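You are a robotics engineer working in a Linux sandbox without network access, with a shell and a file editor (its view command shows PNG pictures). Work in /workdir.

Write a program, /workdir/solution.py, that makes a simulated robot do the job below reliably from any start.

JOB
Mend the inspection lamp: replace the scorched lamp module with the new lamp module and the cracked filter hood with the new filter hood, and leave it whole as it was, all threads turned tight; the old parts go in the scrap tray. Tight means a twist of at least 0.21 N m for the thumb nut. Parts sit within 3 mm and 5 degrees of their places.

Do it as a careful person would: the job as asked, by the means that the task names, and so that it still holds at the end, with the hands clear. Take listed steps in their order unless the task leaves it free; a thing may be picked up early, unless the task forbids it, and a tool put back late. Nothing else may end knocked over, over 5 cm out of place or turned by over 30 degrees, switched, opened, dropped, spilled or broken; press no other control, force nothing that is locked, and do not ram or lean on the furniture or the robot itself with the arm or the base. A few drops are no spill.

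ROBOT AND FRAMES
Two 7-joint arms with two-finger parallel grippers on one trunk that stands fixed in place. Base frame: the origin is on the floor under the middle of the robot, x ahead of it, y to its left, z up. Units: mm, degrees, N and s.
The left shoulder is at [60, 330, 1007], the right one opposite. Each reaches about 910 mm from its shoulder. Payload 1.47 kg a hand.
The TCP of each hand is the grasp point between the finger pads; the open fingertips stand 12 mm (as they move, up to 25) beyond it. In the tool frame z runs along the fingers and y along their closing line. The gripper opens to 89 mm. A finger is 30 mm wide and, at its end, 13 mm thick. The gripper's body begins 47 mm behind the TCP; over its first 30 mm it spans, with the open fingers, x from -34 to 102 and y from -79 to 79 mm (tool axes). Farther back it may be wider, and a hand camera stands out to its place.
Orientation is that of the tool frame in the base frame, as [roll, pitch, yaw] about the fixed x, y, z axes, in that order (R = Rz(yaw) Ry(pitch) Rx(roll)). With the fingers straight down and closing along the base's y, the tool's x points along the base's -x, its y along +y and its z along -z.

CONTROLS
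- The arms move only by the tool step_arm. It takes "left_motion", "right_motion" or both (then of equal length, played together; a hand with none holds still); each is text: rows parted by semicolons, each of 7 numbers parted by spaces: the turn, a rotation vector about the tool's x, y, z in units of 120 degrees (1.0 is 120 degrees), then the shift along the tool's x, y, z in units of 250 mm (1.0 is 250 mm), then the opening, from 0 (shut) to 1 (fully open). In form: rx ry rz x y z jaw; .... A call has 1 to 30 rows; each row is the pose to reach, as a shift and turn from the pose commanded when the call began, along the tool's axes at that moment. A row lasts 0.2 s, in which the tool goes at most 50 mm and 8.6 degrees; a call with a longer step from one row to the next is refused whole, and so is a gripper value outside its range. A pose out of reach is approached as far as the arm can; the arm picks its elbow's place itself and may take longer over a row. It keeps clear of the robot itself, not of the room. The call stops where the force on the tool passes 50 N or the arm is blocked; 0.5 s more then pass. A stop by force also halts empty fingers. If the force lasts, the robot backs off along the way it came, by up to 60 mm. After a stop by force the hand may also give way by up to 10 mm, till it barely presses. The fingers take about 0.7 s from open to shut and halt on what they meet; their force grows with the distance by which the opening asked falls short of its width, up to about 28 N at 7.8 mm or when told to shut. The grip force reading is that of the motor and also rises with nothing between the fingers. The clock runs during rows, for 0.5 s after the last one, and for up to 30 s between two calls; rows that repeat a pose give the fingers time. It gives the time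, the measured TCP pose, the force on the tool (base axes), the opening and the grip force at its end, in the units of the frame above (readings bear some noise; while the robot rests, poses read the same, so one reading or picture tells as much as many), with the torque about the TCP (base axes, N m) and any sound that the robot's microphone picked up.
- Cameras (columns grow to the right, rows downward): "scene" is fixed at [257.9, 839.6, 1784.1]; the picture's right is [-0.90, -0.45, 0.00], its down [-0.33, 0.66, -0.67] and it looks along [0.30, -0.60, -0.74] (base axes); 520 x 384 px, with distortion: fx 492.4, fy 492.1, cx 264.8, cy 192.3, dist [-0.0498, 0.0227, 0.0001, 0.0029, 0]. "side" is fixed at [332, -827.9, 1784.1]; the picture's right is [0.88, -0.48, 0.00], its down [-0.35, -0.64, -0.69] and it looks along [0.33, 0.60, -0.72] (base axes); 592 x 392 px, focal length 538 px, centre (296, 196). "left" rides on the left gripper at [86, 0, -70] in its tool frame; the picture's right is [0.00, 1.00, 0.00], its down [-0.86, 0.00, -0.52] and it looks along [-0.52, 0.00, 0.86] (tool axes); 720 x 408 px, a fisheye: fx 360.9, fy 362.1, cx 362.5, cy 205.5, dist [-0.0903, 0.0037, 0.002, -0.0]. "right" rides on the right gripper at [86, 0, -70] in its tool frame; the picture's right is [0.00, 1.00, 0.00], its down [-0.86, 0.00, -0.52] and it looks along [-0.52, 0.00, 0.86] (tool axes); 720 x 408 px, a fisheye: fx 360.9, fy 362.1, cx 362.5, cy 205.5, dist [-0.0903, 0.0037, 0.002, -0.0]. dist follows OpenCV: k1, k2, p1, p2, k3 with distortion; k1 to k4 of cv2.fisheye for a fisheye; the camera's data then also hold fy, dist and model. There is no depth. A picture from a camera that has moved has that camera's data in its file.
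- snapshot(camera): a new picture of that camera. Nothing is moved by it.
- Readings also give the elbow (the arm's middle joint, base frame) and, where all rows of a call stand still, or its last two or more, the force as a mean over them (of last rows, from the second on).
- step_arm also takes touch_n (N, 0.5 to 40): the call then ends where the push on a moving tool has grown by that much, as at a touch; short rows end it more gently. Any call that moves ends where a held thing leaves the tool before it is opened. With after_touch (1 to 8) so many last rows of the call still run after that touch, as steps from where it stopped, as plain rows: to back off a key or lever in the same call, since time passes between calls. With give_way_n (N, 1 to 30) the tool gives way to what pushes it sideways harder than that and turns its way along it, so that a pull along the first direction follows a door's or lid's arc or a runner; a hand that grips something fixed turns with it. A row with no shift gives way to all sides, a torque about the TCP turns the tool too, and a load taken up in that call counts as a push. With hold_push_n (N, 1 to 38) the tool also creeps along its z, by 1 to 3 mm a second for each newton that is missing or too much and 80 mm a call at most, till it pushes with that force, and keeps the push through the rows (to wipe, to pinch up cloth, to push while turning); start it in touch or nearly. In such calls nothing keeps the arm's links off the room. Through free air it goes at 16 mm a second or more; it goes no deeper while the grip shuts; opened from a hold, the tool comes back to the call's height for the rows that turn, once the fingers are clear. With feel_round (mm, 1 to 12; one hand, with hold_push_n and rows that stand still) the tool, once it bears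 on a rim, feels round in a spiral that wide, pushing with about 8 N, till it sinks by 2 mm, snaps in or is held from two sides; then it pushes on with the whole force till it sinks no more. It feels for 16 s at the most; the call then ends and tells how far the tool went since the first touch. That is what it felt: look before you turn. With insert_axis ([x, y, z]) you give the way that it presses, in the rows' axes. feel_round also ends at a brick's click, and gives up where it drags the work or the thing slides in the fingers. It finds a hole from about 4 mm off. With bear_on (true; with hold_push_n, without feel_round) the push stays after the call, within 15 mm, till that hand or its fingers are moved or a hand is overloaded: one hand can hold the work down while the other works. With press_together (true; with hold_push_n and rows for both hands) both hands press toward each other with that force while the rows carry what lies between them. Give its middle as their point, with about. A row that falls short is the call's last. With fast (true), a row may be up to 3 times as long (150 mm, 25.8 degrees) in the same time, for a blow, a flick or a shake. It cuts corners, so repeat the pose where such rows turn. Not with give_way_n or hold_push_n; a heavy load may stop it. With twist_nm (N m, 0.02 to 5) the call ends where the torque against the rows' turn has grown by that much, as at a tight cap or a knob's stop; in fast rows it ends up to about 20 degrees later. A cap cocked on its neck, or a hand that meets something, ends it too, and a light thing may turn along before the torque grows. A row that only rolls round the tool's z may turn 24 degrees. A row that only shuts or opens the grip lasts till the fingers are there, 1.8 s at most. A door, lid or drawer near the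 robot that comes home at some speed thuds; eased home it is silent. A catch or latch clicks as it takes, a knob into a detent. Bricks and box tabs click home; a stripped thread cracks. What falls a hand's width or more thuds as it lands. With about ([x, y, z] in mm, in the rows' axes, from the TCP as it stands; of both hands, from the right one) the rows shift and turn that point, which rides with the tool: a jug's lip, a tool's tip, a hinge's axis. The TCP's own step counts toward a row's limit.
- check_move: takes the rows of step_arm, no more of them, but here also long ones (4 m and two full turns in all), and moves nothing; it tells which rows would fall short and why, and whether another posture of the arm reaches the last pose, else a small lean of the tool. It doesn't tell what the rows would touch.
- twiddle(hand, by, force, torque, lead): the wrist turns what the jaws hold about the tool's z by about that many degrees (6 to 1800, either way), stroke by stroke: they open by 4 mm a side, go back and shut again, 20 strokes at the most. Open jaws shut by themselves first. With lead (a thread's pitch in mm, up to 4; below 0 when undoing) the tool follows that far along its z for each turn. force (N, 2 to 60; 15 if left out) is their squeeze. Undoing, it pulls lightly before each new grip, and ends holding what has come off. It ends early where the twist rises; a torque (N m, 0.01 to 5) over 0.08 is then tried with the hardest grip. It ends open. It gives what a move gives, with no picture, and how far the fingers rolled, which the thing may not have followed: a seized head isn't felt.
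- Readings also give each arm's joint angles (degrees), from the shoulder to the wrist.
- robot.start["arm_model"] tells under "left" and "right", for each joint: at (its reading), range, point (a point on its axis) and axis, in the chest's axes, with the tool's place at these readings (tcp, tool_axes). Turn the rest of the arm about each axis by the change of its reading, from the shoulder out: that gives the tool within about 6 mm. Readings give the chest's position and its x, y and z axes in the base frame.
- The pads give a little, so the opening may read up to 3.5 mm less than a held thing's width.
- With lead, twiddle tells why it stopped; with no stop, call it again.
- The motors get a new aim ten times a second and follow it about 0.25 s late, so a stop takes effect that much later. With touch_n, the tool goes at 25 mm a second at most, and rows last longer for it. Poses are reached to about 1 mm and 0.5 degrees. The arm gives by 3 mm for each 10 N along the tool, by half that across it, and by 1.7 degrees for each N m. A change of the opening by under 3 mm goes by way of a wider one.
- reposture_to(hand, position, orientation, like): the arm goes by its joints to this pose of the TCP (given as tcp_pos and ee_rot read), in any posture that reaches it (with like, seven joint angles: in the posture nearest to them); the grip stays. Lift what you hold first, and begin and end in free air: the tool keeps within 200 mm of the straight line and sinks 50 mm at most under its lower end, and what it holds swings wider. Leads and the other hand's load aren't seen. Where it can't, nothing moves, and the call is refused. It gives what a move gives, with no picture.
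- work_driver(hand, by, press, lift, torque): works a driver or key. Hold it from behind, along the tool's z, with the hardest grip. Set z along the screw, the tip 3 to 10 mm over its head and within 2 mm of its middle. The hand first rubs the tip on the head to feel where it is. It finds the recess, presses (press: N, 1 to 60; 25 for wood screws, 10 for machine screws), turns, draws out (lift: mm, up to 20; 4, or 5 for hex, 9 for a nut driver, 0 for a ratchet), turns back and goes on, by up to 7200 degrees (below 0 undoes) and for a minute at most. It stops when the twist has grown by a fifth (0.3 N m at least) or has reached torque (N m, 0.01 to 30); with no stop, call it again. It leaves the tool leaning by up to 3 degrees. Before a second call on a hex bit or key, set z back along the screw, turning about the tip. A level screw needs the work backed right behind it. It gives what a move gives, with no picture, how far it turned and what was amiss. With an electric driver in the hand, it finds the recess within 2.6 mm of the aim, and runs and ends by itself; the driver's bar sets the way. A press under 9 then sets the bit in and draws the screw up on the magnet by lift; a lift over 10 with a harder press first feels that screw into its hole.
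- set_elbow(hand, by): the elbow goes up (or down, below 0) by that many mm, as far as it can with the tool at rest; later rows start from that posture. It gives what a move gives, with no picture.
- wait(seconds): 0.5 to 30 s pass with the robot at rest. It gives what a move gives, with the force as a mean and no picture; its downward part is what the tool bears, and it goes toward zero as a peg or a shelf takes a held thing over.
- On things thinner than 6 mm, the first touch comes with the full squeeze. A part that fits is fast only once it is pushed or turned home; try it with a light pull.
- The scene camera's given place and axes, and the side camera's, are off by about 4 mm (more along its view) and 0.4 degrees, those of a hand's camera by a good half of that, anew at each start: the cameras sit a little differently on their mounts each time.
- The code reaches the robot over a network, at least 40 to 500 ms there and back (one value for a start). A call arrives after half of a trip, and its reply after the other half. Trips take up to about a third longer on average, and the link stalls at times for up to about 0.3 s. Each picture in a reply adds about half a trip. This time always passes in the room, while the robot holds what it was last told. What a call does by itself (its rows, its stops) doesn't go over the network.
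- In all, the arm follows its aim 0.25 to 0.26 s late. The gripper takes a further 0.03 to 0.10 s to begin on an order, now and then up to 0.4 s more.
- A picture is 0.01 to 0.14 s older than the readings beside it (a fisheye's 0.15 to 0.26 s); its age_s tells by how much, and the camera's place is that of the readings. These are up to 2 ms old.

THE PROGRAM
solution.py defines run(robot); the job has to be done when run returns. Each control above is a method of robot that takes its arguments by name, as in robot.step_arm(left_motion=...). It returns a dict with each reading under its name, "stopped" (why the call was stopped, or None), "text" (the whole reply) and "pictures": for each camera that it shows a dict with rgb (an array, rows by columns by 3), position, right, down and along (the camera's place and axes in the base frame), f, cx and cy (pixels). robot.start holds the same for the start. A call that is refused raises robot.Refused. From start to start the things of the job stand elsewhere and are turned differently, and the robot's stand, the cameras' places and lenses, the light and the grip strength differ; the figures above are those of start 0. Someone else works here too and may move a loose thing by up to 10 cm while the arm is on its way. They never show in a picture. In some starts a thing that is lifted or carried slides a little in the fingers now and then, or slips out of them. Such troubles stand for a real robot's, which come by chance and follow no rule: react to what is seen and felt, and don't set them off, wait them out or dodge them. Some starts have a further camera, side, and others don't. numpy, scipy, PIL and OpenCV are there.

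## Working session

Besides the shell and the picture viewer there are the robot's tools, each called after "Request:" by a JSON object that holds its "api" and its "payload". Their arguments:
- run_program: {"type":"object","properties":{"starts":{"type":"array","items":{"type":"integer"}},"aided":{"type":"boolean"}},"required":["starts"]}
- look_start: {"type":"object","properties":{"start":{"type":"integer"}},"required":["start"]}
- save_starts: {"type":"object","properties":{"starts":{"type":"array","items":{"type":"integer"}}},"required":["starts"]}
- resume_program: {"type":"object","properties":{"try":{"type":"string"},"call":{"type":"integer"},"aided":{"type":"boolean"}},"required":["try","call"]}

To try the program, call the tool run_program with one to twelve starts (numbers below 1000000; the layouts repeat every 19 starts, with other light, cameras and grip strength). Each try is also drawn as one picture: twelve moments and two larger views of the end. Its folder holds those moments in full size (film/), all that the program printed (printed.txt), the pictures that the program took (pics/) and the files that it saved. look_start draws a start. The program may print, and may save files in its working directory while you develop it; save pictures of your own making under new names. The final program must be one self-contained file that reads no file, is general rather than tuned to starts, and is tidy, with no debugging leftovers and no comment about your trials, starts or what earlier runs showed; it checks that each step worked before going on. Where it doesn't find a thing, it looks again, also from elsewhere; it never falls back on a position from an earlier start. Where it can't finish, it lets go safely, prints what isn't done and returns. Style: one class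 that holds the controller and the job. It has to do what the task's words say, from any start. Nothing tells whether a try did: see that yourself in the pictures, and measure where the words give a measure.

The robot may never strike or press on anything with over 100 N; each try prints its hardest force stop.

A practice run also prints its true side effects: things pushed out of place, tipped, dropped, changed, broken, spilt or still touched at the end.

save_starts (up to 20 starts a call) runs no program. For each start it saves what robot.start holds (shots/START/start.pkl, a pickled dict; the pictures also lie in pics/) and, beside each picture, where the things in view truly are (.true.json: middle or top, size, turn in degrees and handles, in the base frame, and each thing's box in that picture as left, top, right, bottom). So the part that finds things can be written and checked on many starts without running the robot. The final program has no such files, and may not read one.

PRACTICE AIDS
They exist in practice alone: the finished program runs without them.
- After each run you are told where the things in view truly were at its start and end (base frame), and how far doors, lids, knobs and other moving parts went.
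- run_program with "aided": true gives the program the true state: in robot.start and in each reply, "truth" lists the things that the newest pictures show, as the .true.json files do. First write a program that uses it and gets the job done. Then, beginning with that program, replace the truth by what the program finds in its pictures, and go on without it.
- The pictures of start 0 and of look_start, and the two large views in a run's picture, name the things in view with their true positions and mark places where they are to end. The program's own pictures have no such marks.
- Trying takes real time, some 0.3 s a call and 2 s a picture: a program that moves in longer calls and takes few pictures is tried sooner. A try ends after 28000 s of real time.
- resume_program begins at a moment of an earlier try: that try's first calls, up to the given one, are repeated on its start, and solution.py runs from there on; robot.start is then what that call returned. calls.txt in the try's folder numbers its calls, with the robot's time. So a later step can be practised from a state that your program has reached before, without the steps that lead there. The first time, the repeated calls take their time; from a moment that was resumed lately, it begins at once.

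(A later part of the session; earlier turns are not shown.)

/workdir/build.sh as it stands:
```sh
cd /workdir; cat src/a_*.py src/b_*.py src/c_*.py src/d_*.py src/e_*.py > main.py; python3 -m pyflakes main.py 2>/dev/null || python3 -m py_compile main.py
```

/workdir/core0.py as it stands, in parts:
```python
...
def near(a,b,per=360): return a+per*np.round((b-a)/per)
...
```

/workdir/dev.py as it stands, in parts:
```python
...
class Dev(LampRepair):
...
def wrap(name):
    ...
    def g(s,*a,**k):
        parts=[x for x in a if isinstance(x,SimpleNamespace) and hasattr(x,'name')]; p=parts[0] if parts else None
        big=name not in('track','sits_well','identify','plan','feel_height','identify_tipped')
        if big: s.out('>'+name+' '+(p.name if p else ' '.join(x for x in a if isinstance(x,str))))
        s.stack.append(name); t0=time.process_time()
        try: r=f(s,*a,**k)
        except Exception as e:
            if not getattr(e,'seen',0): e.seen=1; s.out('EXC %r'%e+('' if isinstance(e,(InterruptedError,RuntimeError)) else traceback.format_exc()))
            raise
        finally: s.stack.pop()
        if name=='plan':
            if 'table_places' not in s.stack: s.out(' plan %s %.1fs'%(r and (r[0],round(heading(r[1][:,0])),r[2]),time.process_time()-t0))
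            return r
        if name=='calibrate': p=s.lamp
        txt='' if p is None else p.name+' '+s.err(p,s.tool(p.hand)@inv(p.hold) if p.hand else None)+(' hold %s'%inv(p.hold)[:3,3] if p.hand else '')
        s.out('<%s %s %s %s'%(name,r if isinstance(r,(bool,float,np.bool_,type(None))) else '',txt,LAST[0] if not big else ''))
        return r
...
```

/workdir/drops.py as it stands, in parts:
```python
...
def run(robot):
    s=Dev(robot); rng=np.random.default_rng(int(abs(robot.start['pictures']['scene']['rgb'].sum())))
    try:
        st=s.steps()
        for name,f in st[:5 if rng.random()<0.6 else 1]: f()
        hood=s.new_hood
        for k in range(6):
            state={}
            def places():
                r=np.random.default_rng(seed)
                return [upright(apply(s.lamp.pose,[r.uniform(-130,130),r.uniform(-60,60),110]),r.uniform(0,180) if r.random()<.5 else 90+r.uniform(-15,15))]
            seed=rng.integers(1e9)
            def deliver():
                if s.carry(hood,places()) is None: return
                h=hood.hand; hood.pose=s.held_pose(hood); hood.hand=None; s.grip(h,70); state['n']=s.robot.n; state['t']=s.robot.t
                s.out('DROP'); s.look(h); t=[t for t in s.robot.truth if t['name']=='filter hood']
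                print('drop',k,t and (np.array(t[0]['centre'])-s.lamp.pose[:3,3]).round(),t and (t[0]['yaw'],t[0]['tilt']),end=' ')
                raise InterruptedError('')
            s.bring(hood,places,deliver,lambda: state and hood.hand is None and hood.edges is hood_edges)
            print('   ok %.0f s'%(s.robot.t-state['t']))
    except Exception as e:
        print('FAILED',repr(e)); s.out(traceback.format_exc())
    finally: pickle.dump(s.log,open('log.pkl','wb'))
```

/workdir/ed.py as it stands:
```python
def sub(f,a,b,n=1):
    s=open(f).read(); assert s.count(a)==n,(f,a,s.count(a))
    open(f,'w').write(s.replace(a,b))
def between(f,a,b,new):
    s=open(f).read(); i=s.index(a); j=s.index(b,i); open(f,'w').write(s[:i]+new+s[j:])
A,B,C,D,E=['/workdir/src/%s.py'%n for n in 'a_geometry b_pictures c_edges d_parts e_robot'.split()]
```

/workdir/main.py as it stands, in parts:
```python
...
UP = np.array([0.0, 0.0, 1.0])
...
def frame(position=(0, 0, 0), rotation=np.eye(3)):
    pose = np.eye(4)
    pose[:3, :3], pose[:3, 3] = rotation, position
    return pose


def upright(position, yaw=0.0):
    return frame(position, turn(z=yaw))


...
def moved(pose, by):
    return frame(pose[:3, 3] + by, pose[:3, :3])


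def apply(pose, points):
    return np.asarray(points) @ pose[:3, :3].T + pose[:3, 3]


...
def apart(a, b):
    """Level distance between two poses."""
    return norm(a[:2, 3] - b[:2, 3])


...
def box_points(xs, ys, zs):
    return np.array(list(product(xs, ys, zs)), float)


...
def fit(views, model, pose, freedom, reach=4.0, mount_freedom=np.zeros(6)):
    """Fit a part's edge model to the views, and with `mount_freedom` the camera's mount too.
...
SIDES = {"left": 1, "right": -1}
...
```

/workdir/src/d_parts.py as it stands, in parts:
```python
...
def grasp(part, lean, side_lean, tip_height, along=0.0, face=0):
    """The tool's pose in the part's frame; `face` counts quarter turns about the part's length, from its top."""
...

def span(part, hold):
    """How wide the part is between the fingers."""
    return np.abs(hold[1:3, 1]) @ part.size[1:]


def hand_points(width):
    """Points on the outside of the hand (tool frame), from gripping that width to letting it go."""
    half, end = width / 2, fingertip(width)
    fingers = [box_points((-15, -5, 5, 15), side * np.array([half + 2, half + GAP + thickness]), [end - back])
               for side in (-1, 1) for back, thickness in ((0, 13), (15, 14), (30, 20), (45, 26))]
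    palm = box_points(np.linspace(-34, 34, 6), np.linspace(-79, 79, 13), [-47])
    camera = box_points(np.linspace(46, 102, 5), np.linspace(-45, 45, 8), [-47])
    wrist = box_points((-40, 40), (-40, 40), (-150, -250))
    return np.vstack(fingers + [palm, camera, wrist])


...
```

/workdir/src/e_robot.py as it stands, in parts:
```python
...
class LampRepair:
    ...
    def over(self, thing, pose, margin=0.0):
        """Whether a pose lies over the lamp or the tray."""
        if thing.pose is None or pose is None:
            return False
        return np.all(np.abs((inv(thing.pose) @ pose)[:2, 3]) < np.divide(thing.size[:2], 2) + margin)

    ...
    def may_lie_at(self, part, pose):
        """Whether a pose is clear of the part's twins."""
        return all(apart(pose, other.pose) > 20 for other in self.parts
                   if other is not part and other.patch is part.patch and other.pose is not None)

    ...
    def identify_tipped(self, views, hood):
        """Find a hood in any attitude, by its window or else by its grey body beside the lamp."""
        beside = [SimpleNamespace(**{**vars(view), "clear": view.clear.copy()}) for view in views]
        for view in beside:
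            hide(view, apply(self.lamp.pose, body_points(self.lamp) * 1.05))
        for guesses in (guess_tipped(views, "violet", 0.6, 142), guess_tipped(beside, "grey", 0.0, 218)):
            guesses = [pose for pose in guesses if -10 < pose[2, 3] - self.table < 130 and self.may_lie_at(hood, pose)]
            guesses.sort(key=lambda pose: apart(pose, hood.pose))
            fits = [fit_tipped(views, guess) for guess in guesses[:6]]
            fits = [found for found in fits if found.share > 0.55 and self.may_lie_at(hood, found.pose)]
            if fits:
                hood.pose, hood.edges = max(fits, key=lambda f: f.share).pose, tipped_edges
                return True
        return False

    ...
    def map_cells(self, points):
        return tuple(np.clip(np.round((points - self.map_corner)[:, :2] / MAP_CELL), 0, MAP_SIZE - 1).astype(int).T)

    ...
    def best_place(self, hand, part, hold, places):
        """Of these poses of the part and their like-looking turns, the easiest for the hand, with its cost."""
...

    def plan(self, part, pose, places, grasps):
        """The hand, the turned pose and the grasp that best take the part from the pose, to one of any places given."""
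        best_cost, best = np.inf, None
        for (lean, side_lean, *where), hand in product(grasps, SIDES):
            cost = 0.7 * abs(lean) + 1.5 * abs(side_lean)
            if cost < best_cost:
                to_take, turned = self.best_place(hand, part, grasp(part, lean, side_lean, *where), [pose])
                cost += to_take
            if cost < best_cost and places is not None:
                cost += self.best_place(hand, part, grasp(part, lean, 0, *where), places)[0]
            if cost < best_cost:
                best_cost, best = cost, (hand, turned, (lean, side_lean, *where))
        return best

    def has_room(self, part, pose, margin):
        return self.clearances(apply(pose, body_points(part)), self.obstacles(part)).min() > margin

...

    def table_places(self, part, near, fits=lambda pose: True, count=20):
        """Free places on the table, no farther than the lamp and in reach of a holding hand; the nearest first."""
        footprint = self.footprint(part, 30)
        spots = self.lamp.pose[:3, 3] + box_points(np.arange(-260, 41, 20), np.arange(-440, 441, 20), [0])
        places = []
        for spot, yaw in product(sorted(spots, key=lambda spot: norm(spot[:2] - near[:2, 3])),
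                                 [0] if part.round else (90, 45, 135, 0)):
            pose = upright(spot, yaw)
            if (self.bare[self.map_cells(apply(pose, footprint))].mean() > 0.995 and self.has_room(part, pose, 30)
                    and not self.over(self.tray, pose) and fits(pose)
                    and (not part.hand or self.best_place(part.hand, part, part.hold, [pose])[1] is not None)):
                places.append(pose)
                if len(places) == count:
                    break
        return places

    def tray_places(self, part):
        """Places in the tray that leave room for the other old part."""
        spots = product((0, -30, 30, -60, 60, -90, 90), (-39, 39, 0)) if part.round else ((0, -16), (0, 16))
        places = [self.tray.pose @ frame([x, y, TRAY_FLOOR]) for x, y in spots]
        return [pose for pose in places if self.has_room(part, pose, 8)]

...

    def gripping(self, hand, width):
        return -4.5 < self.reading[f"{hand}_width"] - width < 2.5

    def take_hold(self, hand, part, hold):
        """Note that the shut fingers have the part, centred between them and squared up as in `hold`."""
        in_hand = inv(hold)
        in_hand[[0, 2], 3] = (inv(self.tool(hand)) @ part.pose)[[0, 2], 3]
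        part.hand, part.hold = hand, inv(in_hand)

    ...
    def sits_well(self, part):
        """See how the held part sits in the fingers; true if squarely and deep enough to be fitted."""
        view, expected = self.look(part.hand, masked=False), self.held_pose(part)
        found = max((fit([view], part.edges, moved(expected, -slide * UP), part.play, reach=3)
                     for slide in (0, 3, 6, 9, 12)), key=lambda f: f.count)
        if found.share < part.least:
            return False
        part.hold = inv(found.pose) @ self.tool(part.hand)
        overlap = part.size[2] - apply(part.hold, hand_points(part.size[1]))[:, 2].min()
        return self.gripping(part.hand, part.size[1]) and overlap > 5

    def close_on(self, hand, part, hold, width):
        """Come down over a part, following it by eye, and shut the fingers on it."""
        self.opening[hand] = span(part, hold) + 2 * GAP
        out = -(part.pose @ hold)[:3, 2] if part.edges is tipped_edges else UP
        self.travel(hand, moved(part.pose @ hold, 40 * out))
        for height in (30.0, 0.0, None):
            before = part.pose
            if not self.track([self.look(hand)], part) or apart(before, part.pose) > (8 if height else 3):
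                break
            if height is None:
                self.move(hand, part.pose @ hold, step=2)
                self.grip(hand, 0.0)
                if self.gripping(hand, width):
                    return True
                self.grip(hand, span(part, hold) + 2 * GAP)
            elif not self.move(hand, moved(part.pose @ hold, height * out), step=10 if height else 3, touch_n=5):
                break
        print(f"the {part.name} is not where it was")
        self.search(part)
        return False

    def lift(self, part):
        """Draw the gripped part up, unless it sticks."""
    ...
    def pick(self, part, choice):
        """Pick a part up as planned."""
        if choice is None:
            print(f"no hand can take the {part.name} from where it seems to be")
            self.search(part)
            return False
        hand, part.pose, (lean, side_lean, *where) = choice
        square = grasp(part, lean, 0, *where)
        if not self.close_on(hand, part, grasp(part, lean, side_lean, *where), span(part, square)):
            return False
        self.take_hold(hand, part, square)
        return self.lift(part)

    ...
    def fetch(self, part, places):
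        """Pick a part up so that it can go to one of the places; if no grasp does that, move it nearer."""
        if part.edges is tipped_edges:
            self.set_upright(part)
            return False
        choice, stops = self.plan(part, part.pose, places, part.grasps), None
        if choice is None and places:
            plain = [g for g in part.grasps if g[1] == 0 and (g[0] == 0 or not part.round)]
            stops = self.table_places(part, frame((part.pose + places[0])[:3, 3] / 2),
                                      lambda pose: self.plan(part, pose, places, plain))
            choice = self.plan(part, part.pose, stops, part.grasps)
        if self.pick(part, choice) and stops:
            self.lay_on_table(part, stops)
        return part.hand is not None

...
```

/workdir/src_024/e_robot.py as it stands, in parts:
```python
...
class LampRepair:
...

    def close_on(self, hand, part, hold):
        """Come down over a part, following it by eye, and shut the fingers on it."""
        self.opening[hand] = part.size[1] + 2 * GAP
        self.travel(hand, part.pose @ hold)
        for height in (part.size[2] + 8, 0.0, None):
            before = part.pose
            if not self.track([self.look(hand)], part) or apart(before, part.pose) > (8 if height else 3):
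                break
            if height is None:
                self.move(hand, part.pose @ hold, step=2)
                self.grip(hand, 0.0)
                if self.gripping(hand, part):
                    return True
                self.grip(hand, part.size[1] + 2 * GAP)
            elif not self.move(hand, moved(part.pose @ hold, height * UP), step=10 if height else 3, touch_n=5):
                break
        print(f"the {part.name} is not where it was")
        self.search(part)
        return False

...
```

```bash
cd /workdir && python3 - <<'EOF'
from ed import *
between(D,'def span(','def hand_points(','''def span(part, hold):
    """How wide the part is between the fingers, which may hold it a little askew."""
    across = np.abs(hold[1:3, 1])
    return part.size[1 + across.argmax()] * across.max() + 19 * across.min()


''')
sub(E,'''            guesses = [pose for pose in guesses if -10 < pose[2, 3] - self.table < 130 and self.may_lie_at(hood, pose)]
''','''            guesses = [pose for pose in guesses if -10 < pose[2, 3] - self.table < 130
                       and apart(pose, hood.pose) < 400 and self.may_lie_at(hood, pose)]
''')
between(E,'    def plan(self','    def has_room(','''    def plan(self, part, pose, places, grasps):
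        """The hand, turned pose and hold that best take the part from the pose (to one of the places, if given)."""
        best_cost, best = np.inf, None
        for (lean, side_lean, *where), hand in product(grasps, SIDES):
            cost = 0.7 * abs(lean) + 1.5 * abs(side_lean)
            if cost < best_cost:
                hold = grasp(part, lean, side_lean, *where)
                to_take, turned = self.best_place(hand, part, hold, [pose])
                cost += to_take
            if cost < best_cost and places is not None:
                cost += self.best_place(hand, part, hold, places)[0]
            if cost < best_cost:
                best_cost, best = cost, (hand, turned, hold)
        return best

''')
between(E,'    def table_places(','    def tray_places(','''    def table_places(self, part, near, onward=None, count=20):
        """Free places on the table, no farther from the robot than the lamp, the nearest first.

        A plain grasp can take the part from them, and to the `onward` places if there are any.
        """
        footprint = self.footprint(part, 30)
        plain = [g for g in part.grasps if g[1] == 0 and (g[0] == 0 or not part.round)]
        spots = self.lamp.pose[:3, 3] + box_points(np.arange(-260, 41, 20), np.arange(-440, 441, 20), [0])
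        places = []
        for spot, yaw in product(sorted(spots, key=lambda spot: norm(spot[:2] - near[:2, 3])),
                                 [0] if part.round else (90, 45, 135, 0)):
            pose = upright(spot, yaw)
            if (self.bare[self.map_cells(apply(pose, footprint))].mean() > 0.995 and self.has_room(part, pose, 30)
                    and not self.over(self.tray, pose) and self.plan(part, pose, onward, plain)
                    and (not part.hand or self.best_place(part.hand, part, part.hold, [pose])[1] is not None)):
                places.append(pose)
                if len(places) == count:
                    break
        return places

''')
between(E,'    def gripping(','    def take_hold(','''    def gripping(self, hand, width):
        return -6 < self.reading[f"{hand}_width"] - width < 2.5

''')
sub(E,'centred between them and squared up as in `hold`','centred between them and turned as in `hold`')
sub(E,'''        found = max((fit([view], part.edges, moved(expected, -slide * UP), part.play, reach=3)
''','''        play = np.add(part.play, (0, 0, 0, 30 * np.abs(part.hold[1:3, 1]).min(), 0, 0))    # askew, it may square up
        found = max((fit([view], part.edges, moved(expected, -slide * UP), play, reach=3)
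''')
sub(E,'self.gripping(part.hand, part.size[1])','self.gripping(part.hand, span(part, part.hold))')
sub(E,'true if squarely and deep enough to be fitted','true if deep enough to be fitted')
sub(E,'def close_on(self, hand, part, hold, width)','def close_on(self, hand, part, hold)')
sub(E,'if self.gripping(hand, width):','if self.gripping(hand, span(part, hold)):')
between(E,'        hand, part.pose, (lean, side_lean, *where) = choice','        return self.lift(part)','''        hand, part.pose, hold = choice
        if not self.close_on(hand, part, hold):
            return False
        self.take_hold(hand, part, hold)
''')
between(E,'''            plain = [g for g in part.grasps if g[1] == 0 and (g[0] == 0 or not part.round)]
            stops''','            choice = self.plan(part, part.pose, stops','''            stops = self.table_places(part, frame((part.pose + places[0])[:3, 3] / 2), places)
''')
sub('dev.py',"r[2]),time","r[2][:3,3],np.degrees(np.arcsin(r[2][[0,1],2])).round()),time")
sub('drops.py',"for name,f in st[:5 if rng.random()<0.6 else 1]: f()","for name,f in st[:5]: f()")
EOF
bash build.sh; python3 tip2.py 027_start8
```

```text
027_start8 4 err [ 0.1 -0.9 -0.3] tilt 9 9 share 0.90 1.1s
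027_start8 7 err [-0.7 -0.9 -0.5] tilt 90 90 share 0.60 1.6s
```

Request:
{"api": "run_program", "payload": {"starts": [14,0,8,16,10,2,7,5], "aided": true}}

```text
start 14: the program ran to its end; ended at 1013 s after 537 calls; force stops 0; side effects: ul hood is still touched; picture: runs/028_start14/film.png
truly, at the start (base frame, mm): filter hood middle [706.0, 308.0, 751.0], turned -15.0 degrees; lamp module middle [513.0, 86.0, 751.0], turned -61.0 degrees; thumb nut middle [630.0, 163.0, 819.0], turned -90.0 degrees; thumb nut middle [630.0, -33.0, 819.0], turned -90.0 degrees; cracked filter hood middle [630.0, 65.0, 799.0], turned -90.0 degrees; tray top [626.0, -181.0, 744.0], turned -101.0 degrees; scrap tray middle [626.0, -181.0, 752.0], turned -101.0 degrees; lamp housing middle [630.0, 65.0, 782.0], turned -90.0 degrees
truly, at the end (base frame, mm): filter hood middle [590.0, -17.0, 969.0], turned -4.0 degrees; lamp module middle [630.0, 117.0, 789.0], turned -90.0 degrees; lamp module middle [513.0, 86.0, 751.0], turned -61.0 degrees; lamp module middle [630.0, 13.0, 789.0], turned -90.0 degrees; thumb nut middle [529.0, 166.0, 749.0], turned -174.0 degrees; thumb nut middle [530.0, -15.0, 749.0], turned 165.0 degrees; scorched lamp module middle [630.0, 65.0, 789.0], turned -90.0 degrees; cracked filter hood middle [628.0, -165.0, 755.0], turned -11.0 degrees; tray top [626.0, -181.0, 744.0], turned -101.0 degrees; lamp housing middle [630.0, 65.0, 782.0], turned -90.0 degrees; scrap tray middle [626.0, -181.0, 752.0], turned -101.0 degrees; lamp leaflet middle [974.0, 151.0, 873.0], turned -93.0 degrees
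the thumb nut has slipped out of the left hand
the thumb nut does not come free
drop 0 [ 115. -148.   30.] (56.0, 171) 
   ok 122 s
drop 1 [-103.  -49.   37.] (-171.0, 19) 
   ok 68 s
drop 2 [-35. 102.  62.] (-164.0, 30) 
   ok 71 s
drop 3 [ 67. 243.  12.] (-48.0, 0) 
   ok 13 s
drop 4 [156. -32.  12.] (-70.0, 180) 
FAILED RuntimeError('the new hood could not be brought to its place')

start 0: the program ran to its end; ended at 758 s after 377 calls; force stops 0; side effects: ul hood on the floor; picture: runs/028_start0/film.png
truly, at the start (base frame, mm): filter hood middle [670.0, 299.0, 751.0], turned -38.0 degrees; lamp module middle [758.0, 116.0, 751.0], turned -51.0 degrees; thumb nut middle [680.0, 113.0, 819.0], turned -90.0 degrees; thumb nut middle [680.0, -83.0, 819.0], turned -90.0 degrees; cracked filter hood middle [680.0, 15.0, 799.0], turned -90.0 degrees; tray top [671.0, -258.0, 744.0], turned -83.0 degrees; scrap tray middle [671.0, -258.0, 752.0], turned -83.0 degrees; lamp housing middle [680.0, 15.0, 782.0], turned -90.0 degrees
truly, at the end (base frame, mm): filter hood middle [373.0, 38.0, 11.0], turned -6.0 degrees; lamp module middle [680.0, 67.0, 789.0], turned -90.0 degrees; lamp module middle [758.0, 116.0, 751.0], turned -51.0 degrees; lamp module middle [680.0, -37.0, 789.0], turned -90.0 degrees; thumb nut middle [581.0, 115.0, 749.0], turned -82.0 degrees; thumb nut middle [581.0, -80.0, 749.0], turned -171.0 degrees; scorched lamp module middle [680.0, 15.0, 789.0], turned -90.0 degrees; cracked filter hood middle [675.0, -269.0, 755.0], turned -174.0 degrees; tray top [671.0, -259.0, 744.0], turned -82.0 degrees; blue last forepart middle [646.0, 495.0, 751.0], turned -180.0 degrees; lamp housing middle [680.0, 15.0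, 782.0], turned -90.0 degrees; orange instep block middle [805.0, 495.0, 763.0], turned -180.0 degrees; yellow last heel middle [729.0, 585.0, 774.0], turned -180.0 degrees
drop 0 [-166.  -80.   26.] (-39.0, 90) 
drop 0 [-307.   23. -728.] (-6.0, 180) 
FAILED RuntimeError('the new hood is nowhere to be seen')

start 8: the program ran to its end; ended at 1062 s after 637 calls; force stops 0; side effects: none; picture: runs/028_start8/film.png
truly, at the start (base frame, mm): filter hood middle [437.0, 227.0, 751.0], turned -11.0 degrees; lamp module middle [605.0, -85.0, 751.0], turned 65.0 degrees; thumb nut middle [480.0, 13.0, 819.0], turned -90.0 degrees; thumb nut middle [480.0, -183.0, 819.0], turned -90.0 degrees; cracked filter hood middle [480.0, -85.0, 799.0], turned -90.0 degrees; tray top [505.0, -323.0, 744.0], turned -82.0 degrees; scrap tray middle [505.0, -323.0, 752.0], turned -82.0 degrees; lamp housing middle [480.0, -85.0, 782.0], turned -90.0 degrees; lamp leaflet middle [812.0, -120.0, 873.0], turned -102.0 degrees; blue last forepart middle [446.0, 395.0, 751.0], turned -180.0 degrees
truly, at the end (base frame, mm): filter hood middle [460.0, 115.0, 751.0], turned -180.0 degrees; lamp module middle [480.0, -33.0, 789.0], turned -90.0 degrees; lamp module middle [634.0, -91.0, 751.0], turned 59.0 degrees; lamp module middle [480.0, -137.0, 789.0], turned -90.0 degrees; thumb nut middle [381.0, 12.0, 749.0], turned -77.0 degrees; thumb nut middle [381.0, -188.0, 749.0], turned 172.0 degrees; scorched lamp module middle [480.0, -85.0, 789.0], turned -90.0 degrees; cracked filter hood middle [503.0, -307.0, 755.0], turned -173.0 degrees; tray top [505.0, -324.0, 744.0], turned -82.0 degrees; lamp housing middle [480.0, -85.0, 782.0], turned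 -90.0 degrees; blue last forepart middle [446.0, 395.0, 751.0], turned -180.0 degrees; yellow last heel middle [529.0, 485.0, 774.0], turned -180.0 degrees; green last forepart middle [452.0, 570.0, 751.0], turned -180.0 degrees; orange instep block middle [605.0, 395.0, 763.0], turned -180.0 degrees; yellow instep block middle [609.0, 480.0, 763.0], turned -180.0 degrees; orange last heel middle [636.0, 570.0, 774.0], turned -180.0 degrees
drop 0 [-99.  91.  37.] (-42.0, 20) 
   ok 59 s
drop 1 [-104.  -73.   27.] (-73.0, 172) 
   ok 86 s
drop 2 [-11.  49.  71.] (92.0, 19) 
   ok 72 s
drop 3 [-119.  -81.   27.] (107.0, 171) 
   ok 83 s
drop 4 [102. -80.  27.] (-99.0, 172) 
   ok 88 s
drop 5 [-148.  -93.   12.] (68.0, 180) 
   ok 97 s

start 16: the program ran to its end; ended at 694 s after 443 calls; force stops 0; side effects: ul hood is still touched; picture: runs/028_start16/film.png
truly, at the start (base frame, mm): filter hood middle [481.0, 173.0, 751.0], turned 103.0 degrees; lamp module middle [612.0, -20.0, 751.0], turned 133.0 degrees; thumb nut middle [530.0, -37.0, 819.0], turned -90.0 degrees; thumb nut middle [530.0, -233.0, 819.0], turned -90.0 degrees; cracked filter hood middle [530.0, -135.0, 799.0], turned -90.0 degrees; tray top [536.0, -345.0, 744.0], turned -88.0 degrees; lamp housing middle [530.0, -135.0, 782.0], turned -90.0 degrees; scrap tray middle [536.0, -345.0, 752.0], turned -88.0 degrees; blue last forepart middle [496.0, 345.0, 751.0], turned -180.0 degrees
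truly, at the end (base frame, mm): filter hood middle [604.0, -68.0, 851.0], turned 10.0 degrees; lamp module middle [529.0, -82.0, 790.0], turned -90.0 degrees; lamp module middle [612.0, -12.0, 751.0], turned 139.0 degrees; lamp module middle [529.0, -187.0, 789.0], turned -90.0 degrees; thumb nut middle [429.0, -34.0, 749.0], turned 165.0 degrees; thumb nut middle [409.0, -214.0, 749.0], turned 156.0 degrees; scorched lamp module middle [529.0, -135.0, 789.0], turned -90.0 degrees; cracked filter hood middle [537.0, -360.0, 755.0], turned -178.0 degrees; tray top [536.0, -345.0, 744.0], turned -88.0 degrees; lamp housing middle [529.0, -135.0, 782.0], turned -90.0 degrees; lamp leaflet middle [848.0, -88.0, 873.0], turned -80.0 degrees; scrap tray middle [536.0, -345.0, 752.0], turned -88.0 degrees; green last forepart middle [502.0, 520.0, 751.0], turned -180.0 degrees; blue last forepart middle [496.0, 345.0, 751.0], turned -180.0 degrees; yellow last heel middle [579.0, 435.0, 774.0], turned -180.0 degrees; yellow instep block middle [659.0, 430.0, 763.0], turned -180.0 degrees
drop 0 [88. 63. 42.] (11.0, 23) 
drop 0 [87. 55. 42.] (-169.0, 24) 
drop 0 [94. 39. 38.] (2.0, 20) 
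drop 0 [102. 112.  46.] (-158.0, 159) 
drop 0 [76. 55. 42.] (0.0, 24) 
drop 0 [75. 65. 43.] (11.0, 24) 
FAILED RuntimeError('the new hood could not be brought to its place')

start 10: the program ran to its end; ended at 1227 s after 716 calls; force stops 0; side effects: none; picture: runs/028_start10/film.png
truly, at the start (base frame, mm): filter hood middle [569.0, 230.0, 751.0], turned 32.0 degrees; lamp module middle [666.0, 83.0, 751.0], turned -123.0 degrees; thumb nut middle [580.0, 113.0, 819.0], turned -90.0 degrees; thumb nut middle [580.0, -83.0, 819.0], turned -90.0 degrees; cracked filter hood middle [580.0, 15.0, 799.0], turned -90.0 degrees; tray top [600.0, -204.0, 744.0], turned -84.0 degrees; scrap tray middle [600.0, -204.0, 752.0], turned -84.0 degrees; lamp housing middle [580.0, 15.0, 782.0], turned -90.0 degrees; blue last forepart middle [546.0, 495.0, 751.0], turned -180.0 degrees
truly, at the end (base frame, mm): filter hood middle [561.0, 356.0, 751.0], turned -135.0 degrees; lamp module middle [580.0, 67.0, 789.0], turned -90.0 degrees; lamp module middle [655.0, 82.0, 751.0], turned -119.0 degrees; lamp module middle [580.0, -37.0, 789.0], turned -90.0 degrees; thumb nut middle [454.0, 100.0, 749.0], turned 28.0 degrees; thumb nut middle [482.0, -67.0, 749.0], turned 166.0 degrees; scorched lamp module middle [580.0, 15.0, 789.0], turned -90.0 degrees; cracked filter hood middle [601.0, -220.0, 755.0], turned -174.0 degrees; tray top [600.0, -206.0, 744.0], turned -84.0 degrees; blue last forepart middle [546.0, 495.0, 751.0], turned -180.0 degrees; orange instep block middle [705.0, 495.0, 763.0], turned -180.0 degrees; yellow last heel middle [629.0, 585.0, 774.0], turned -180.0 degrees; yellow instep block middle [709.0, 580.0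, 763.0], turned -180.0 degrees; lamp housing middle [580.0, 15.0, 782.0], turned -90.0 degrees; green last forepart middle [551.0, 670.0, 751.0], turned -180.0 degrees; orange last heel middle [736.0, 670.0, 774.0], turned -180.0 degrees
drop 0 [ 79. -97.  37.] (29.0, 39) 
drop 0 [  74. -133.   34.] (14.0, 141) 
   ok 83 s
drop 1 [70. 10. 43.] (-171.0, 25) 
   ok 54 s
drop 2 [ 73. -63.  32.] (-119.0, 71) 
   ok 89 s
drop 3 [163.  52.  11.] (-83.0, 180) 
drop 3 [136. 139.  11.] (-51.0, 180) 
drop 3 [155. 130.  11.] (-58.0, 0) 
   ok 22 s
drop 4 [-145. -112.   20.] (-12.0, 159) 
   ok 86 s
drop 5 [-90.  98.  20.] (-94.0, 156) 
   ok 93 s

start 2: the program ran to its end; ended at 954 s after 531 calls; force stops 0; side effects: none; picture: runs/028_start2/film.png
truly, at the start (base frame, mm): filter hood middle [581.0, 97.0, 751.0], turned -148.0 degrees; lamp module middle [583.0, -77.0, 751.0], turned 39.0 degrees; thumb nut middle [480.0, -37.0, 819.0], turned -90.0 degrees; thumb nut middle [480.0, -233.0, 819.0], turned -90.0 degrees; cracked filter hood middle [480.0, -135.0, 799.0], turned -90.0 degrees; tray top [523.0, -393.0, 744.0], turned -86.0 degrees; lamp housing middle [480.0, -135.0, 782.0], turned -90.0 degrees; scrap tray middle [523.0, -393.0, 752.0], turned -86.0 degrees; blue last forepart middle [446.0, 345.0, 751.0], turned -180.0 degrees
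truly, at the end (base frame, mm): filter hood middle [570.0, -240.0, 755.0], turned 53.0 degrees; lamp module middle [480.0, -83.0, 789.0], turned -90.0 degrees; lamp module middle [583.0, -77.0, 751.0], turned 39.0 degrees; lamp module middle [479.0, -187.0, 789.0], turned -90.0 degrees; thumb nut middle [381.0, -35.0, 749.0], turned 164.0 degrees; thumb nut middle [380.0, -235.0, 749.0], turned -174.0 degrees; scorched lamp module middle [479.0, -135.0, 789.0], turned -90.0 degrees; cracked filter hood middle [522.0, -378.0, 755.0], turned -176.0 degrees; tray top [523.0, -394.0, 744.0], turned -86.0 degrees; lamp housing middle [479.0, -135.0, 782.0], turned -90.0 degrees; green last forepart middle [452.0, 520.0, 751.0], turned -180.0 degrees; yellow last heel middle [529.0, 435.0, 774.0], turned -180.0 degrees; blue last forepart middle [446.0, 345.0, 751.0], turned -180.0 degrees; scrap tray middle [523.0, -394.0, 752.0], turned -86.0 degrees; yellow instep block middle [609.0, 430.0, 763.0], turned -180.0 degrees; orange last heel middle [636.0, 520.0, 774.0], turned -180.0 degrees
drop 0 [  79. -109.   23.] (49.0, 9) 
   ok 69 s
drop 1 [ 54. -68.  49.] (42.0, 31) 
   ok 71 s
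drop 2 [ 0. 28. 71.] (4.0, 0) 
   ok 72 s
drop 3 [176. -48.  11.] (88.0, 180) 
   ok 93 s
drop 4 [-20.  42.  57.] (26.0, 0) 
   ok 15 s
drop 5 [  91. -105.   15.] (53.0, 3) 
   ok 10 s

start 7: the program ran to its end; ended at 580 s after 302 calls; force stops 0; side effects: none; picture: runs/028_start7/film.png
truly, at the start (base frame, mm): filter hood middle [784.0, 84.0, 751.0], turned 91.0 degrees; lamp module middle [599.0, 135.0, 751.0], turned -178.0 degrees; thumb nut middle [680.0, 13.0, 819.0], turned -90.0 degrees; thumb nut middle [680.0, -183.0, 819.0], turned -90.0 degrees; cracked filter hood middle [680.0, -85.0, 799.0], turned -90.0 degrees; tray top [700.0, -346.0, 744.0], turned -102.0 degrees; lamp housing middle [680.0, -85.0, 782.0], turned -90.0 degrees; blue last forepart middle [646.0, 395.0, 751.0], turned -180.0 degrees; scrap tray middle [700.0, -346.0, 752.0], turned -102.0 degrees
truly, at the end (base frame, mm): filter hood middle [784.0, 84.0, 751.0], turned 91.0 degrees; lamp module middle [680.0, -32.0, 789.0], turned -90.0 degrees; lamp module middle [599.0, 135.0, 751.0], turned -178.0 degrees; lamp module middle [680.0, -136.0, 789.0], turned -90.0 degrees; thumb nut middle [579.0, 15.0, 749.0], turned -75.0 degrees; thumb nut middle [561.0, -184.0, 749.0], turned 155.0 degrees; scorched lamp module middle [680.0, -84.0, 789.0], turned -90.0 degrees; cracked filter hood middle [704.0, -331.0, 755.0], turned -12.0 degrees; tray top [700.0, -346.0, 744.0], turned -102.0 degrees; lamp housing middle [680.0, -84.0, 782.0], turned -90.0 degrees; blue last forepart middle [646.0, 395.0, 751.0], turned -180.0 degrees; orange instep block middle [805.0, 395.0, 763.0], turned -180.0 degrees
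no hand can take the new hood from where it seems to be
no hand can take the new hood from where it seems to be
no hand can take the new hood from where it seems to be
no hand can take the new hood from where it seems to be
no hand can take the new hood from where it seems to be
no hand can take the new hood from where it seems to be
no hand can take the new hood from where it seems to be
no hand can take the new hood from where it seems to be
no hand can take the new hood from where it seems to be
no hand can take the new hood from where it seems to be
no hand can take the new hood from where it seems to be
no hand can take the new hood from where it seems to be
FAILED RuntimeError('the new hood could not be brought to its place')

start 5: the program ran to its end; ended at 610 s after 353 calls; force stops 0; side effects: none; picture: runs/028_start5/film.png
truly, at the start (base frame, mm): filter hood middle [574.0, 324.0, 751.0], turned -94.0 degrees; lamp module middle [690.0, 161.0, 751.0], turned -2.0 degrees; thumb nut middle [580.0, 163.0, 819.0], turned -90.0 degrees; thumb nut middle [580.0, -33.0, 819.0], turned -90.0 degrees; cracked filter hood middle [580.0, 65.0, 799.0], turned -90.0 degrees; tray top [644.0, -181.0, 744.0], turned -92.0 degrees; lamp housing middle [580.0, 65.0, 782.0], turned -90.0 degrees; scrap tray middle [644.0, -181.0, 752.0], turned -92.0 degrees
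truly, at the end (base frame, mm): filter hood middle [667.0, 113.0, 751.0], turned -83.0 degrees; lamp module middle [580.0, 118.0, 789.0], turned -90.0 degrees; lamp module middle [715.0, 171.0, 751.0], turned -11.0 degrees; lamp module middle [580.0, 14.0, 789.0], turned -90.0 degrees; thumb nut middle [479.0, 166.0, 749.0], turned -77.0 degrees; thumb nut middle [481.0, -36.0, 749.0], turned 165.0 degrees; scorched lamp module middle [580.0, 66.0, 789.0], turned -90.0 degrees; cracked filter hood middle [644.0, -166.0, 755.0], turned -2.0 degrees; tray top [644.0, -181.0, 744.0], turned -92.0 degrees; lamp housing middle [580.0, 66.0, 782.0], turned -90.0 degrees
drop 0 [137.   3.  12.] (-92.0, 0) 
   ok 10 s
drop 1 [87. 47. 12.] (-83.0, 0) 
   ok 10 s
no hand can take the new hood from where it seems to be
no hand can take the new hood from where it seems to be
no hand can take the new hood from where it seems to be
no hand can take the new hood from where it seems to be
no hand can take the new hood from where it seems to be
no hand can take the new hood from where it seems to be
no hand can take the new hood from where it seems to be
no hand can take the new hood from where it seems to be
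no hand can take the new hood from where it seems to be
no hand can take the new hood from where it seems to be
no hand can take the new hood from where it seems to be
no hand can take the new hood from where it seems to be
FAILED RuntimeError('the new hood could not be brought to its place')
```

```bash
cd /workdir && ls && wc -l src/*.py main.py && cat build.sh && cat solution.py && cat wrapper.py
```

```text
__pycache__
base.py
build.sh
collect.py
core0.py
dev.py
drops.py
ed.py
kin.py
main.py
mont.py
mounts.pkl
pics
runs
rv.py
shots
slides.py
solution.py
src
src_024
start0
summ.py
t2.py
t3.py
t4.py
t5.py
t6.py
t7.py
t8.py
t_cal.py
tip1.py
tip2.py
tip3.py
tools_truth.py
v
vt.py
vw.py
wrapper.py
    85 src/a_geometry.py
   107 src/b_pictures.py
   132 src/c_edges.py
   193 src/d_parts.py
   948 src/e_robot.py
  1465 main.py
  2930 total
cd /workdir; cat src/a_*.py src/b_*.py src/c_*.py src/d_*.py src/e_*.py > main.py; python3 -m pyflakes main.py 2>/dev/null || python3 -m py_compile main.py
import sys
sys.path.insert(0,'/workdir')
from drops import run
import sys
sys.path.insert(0,'/workdir')
from dev import run
```

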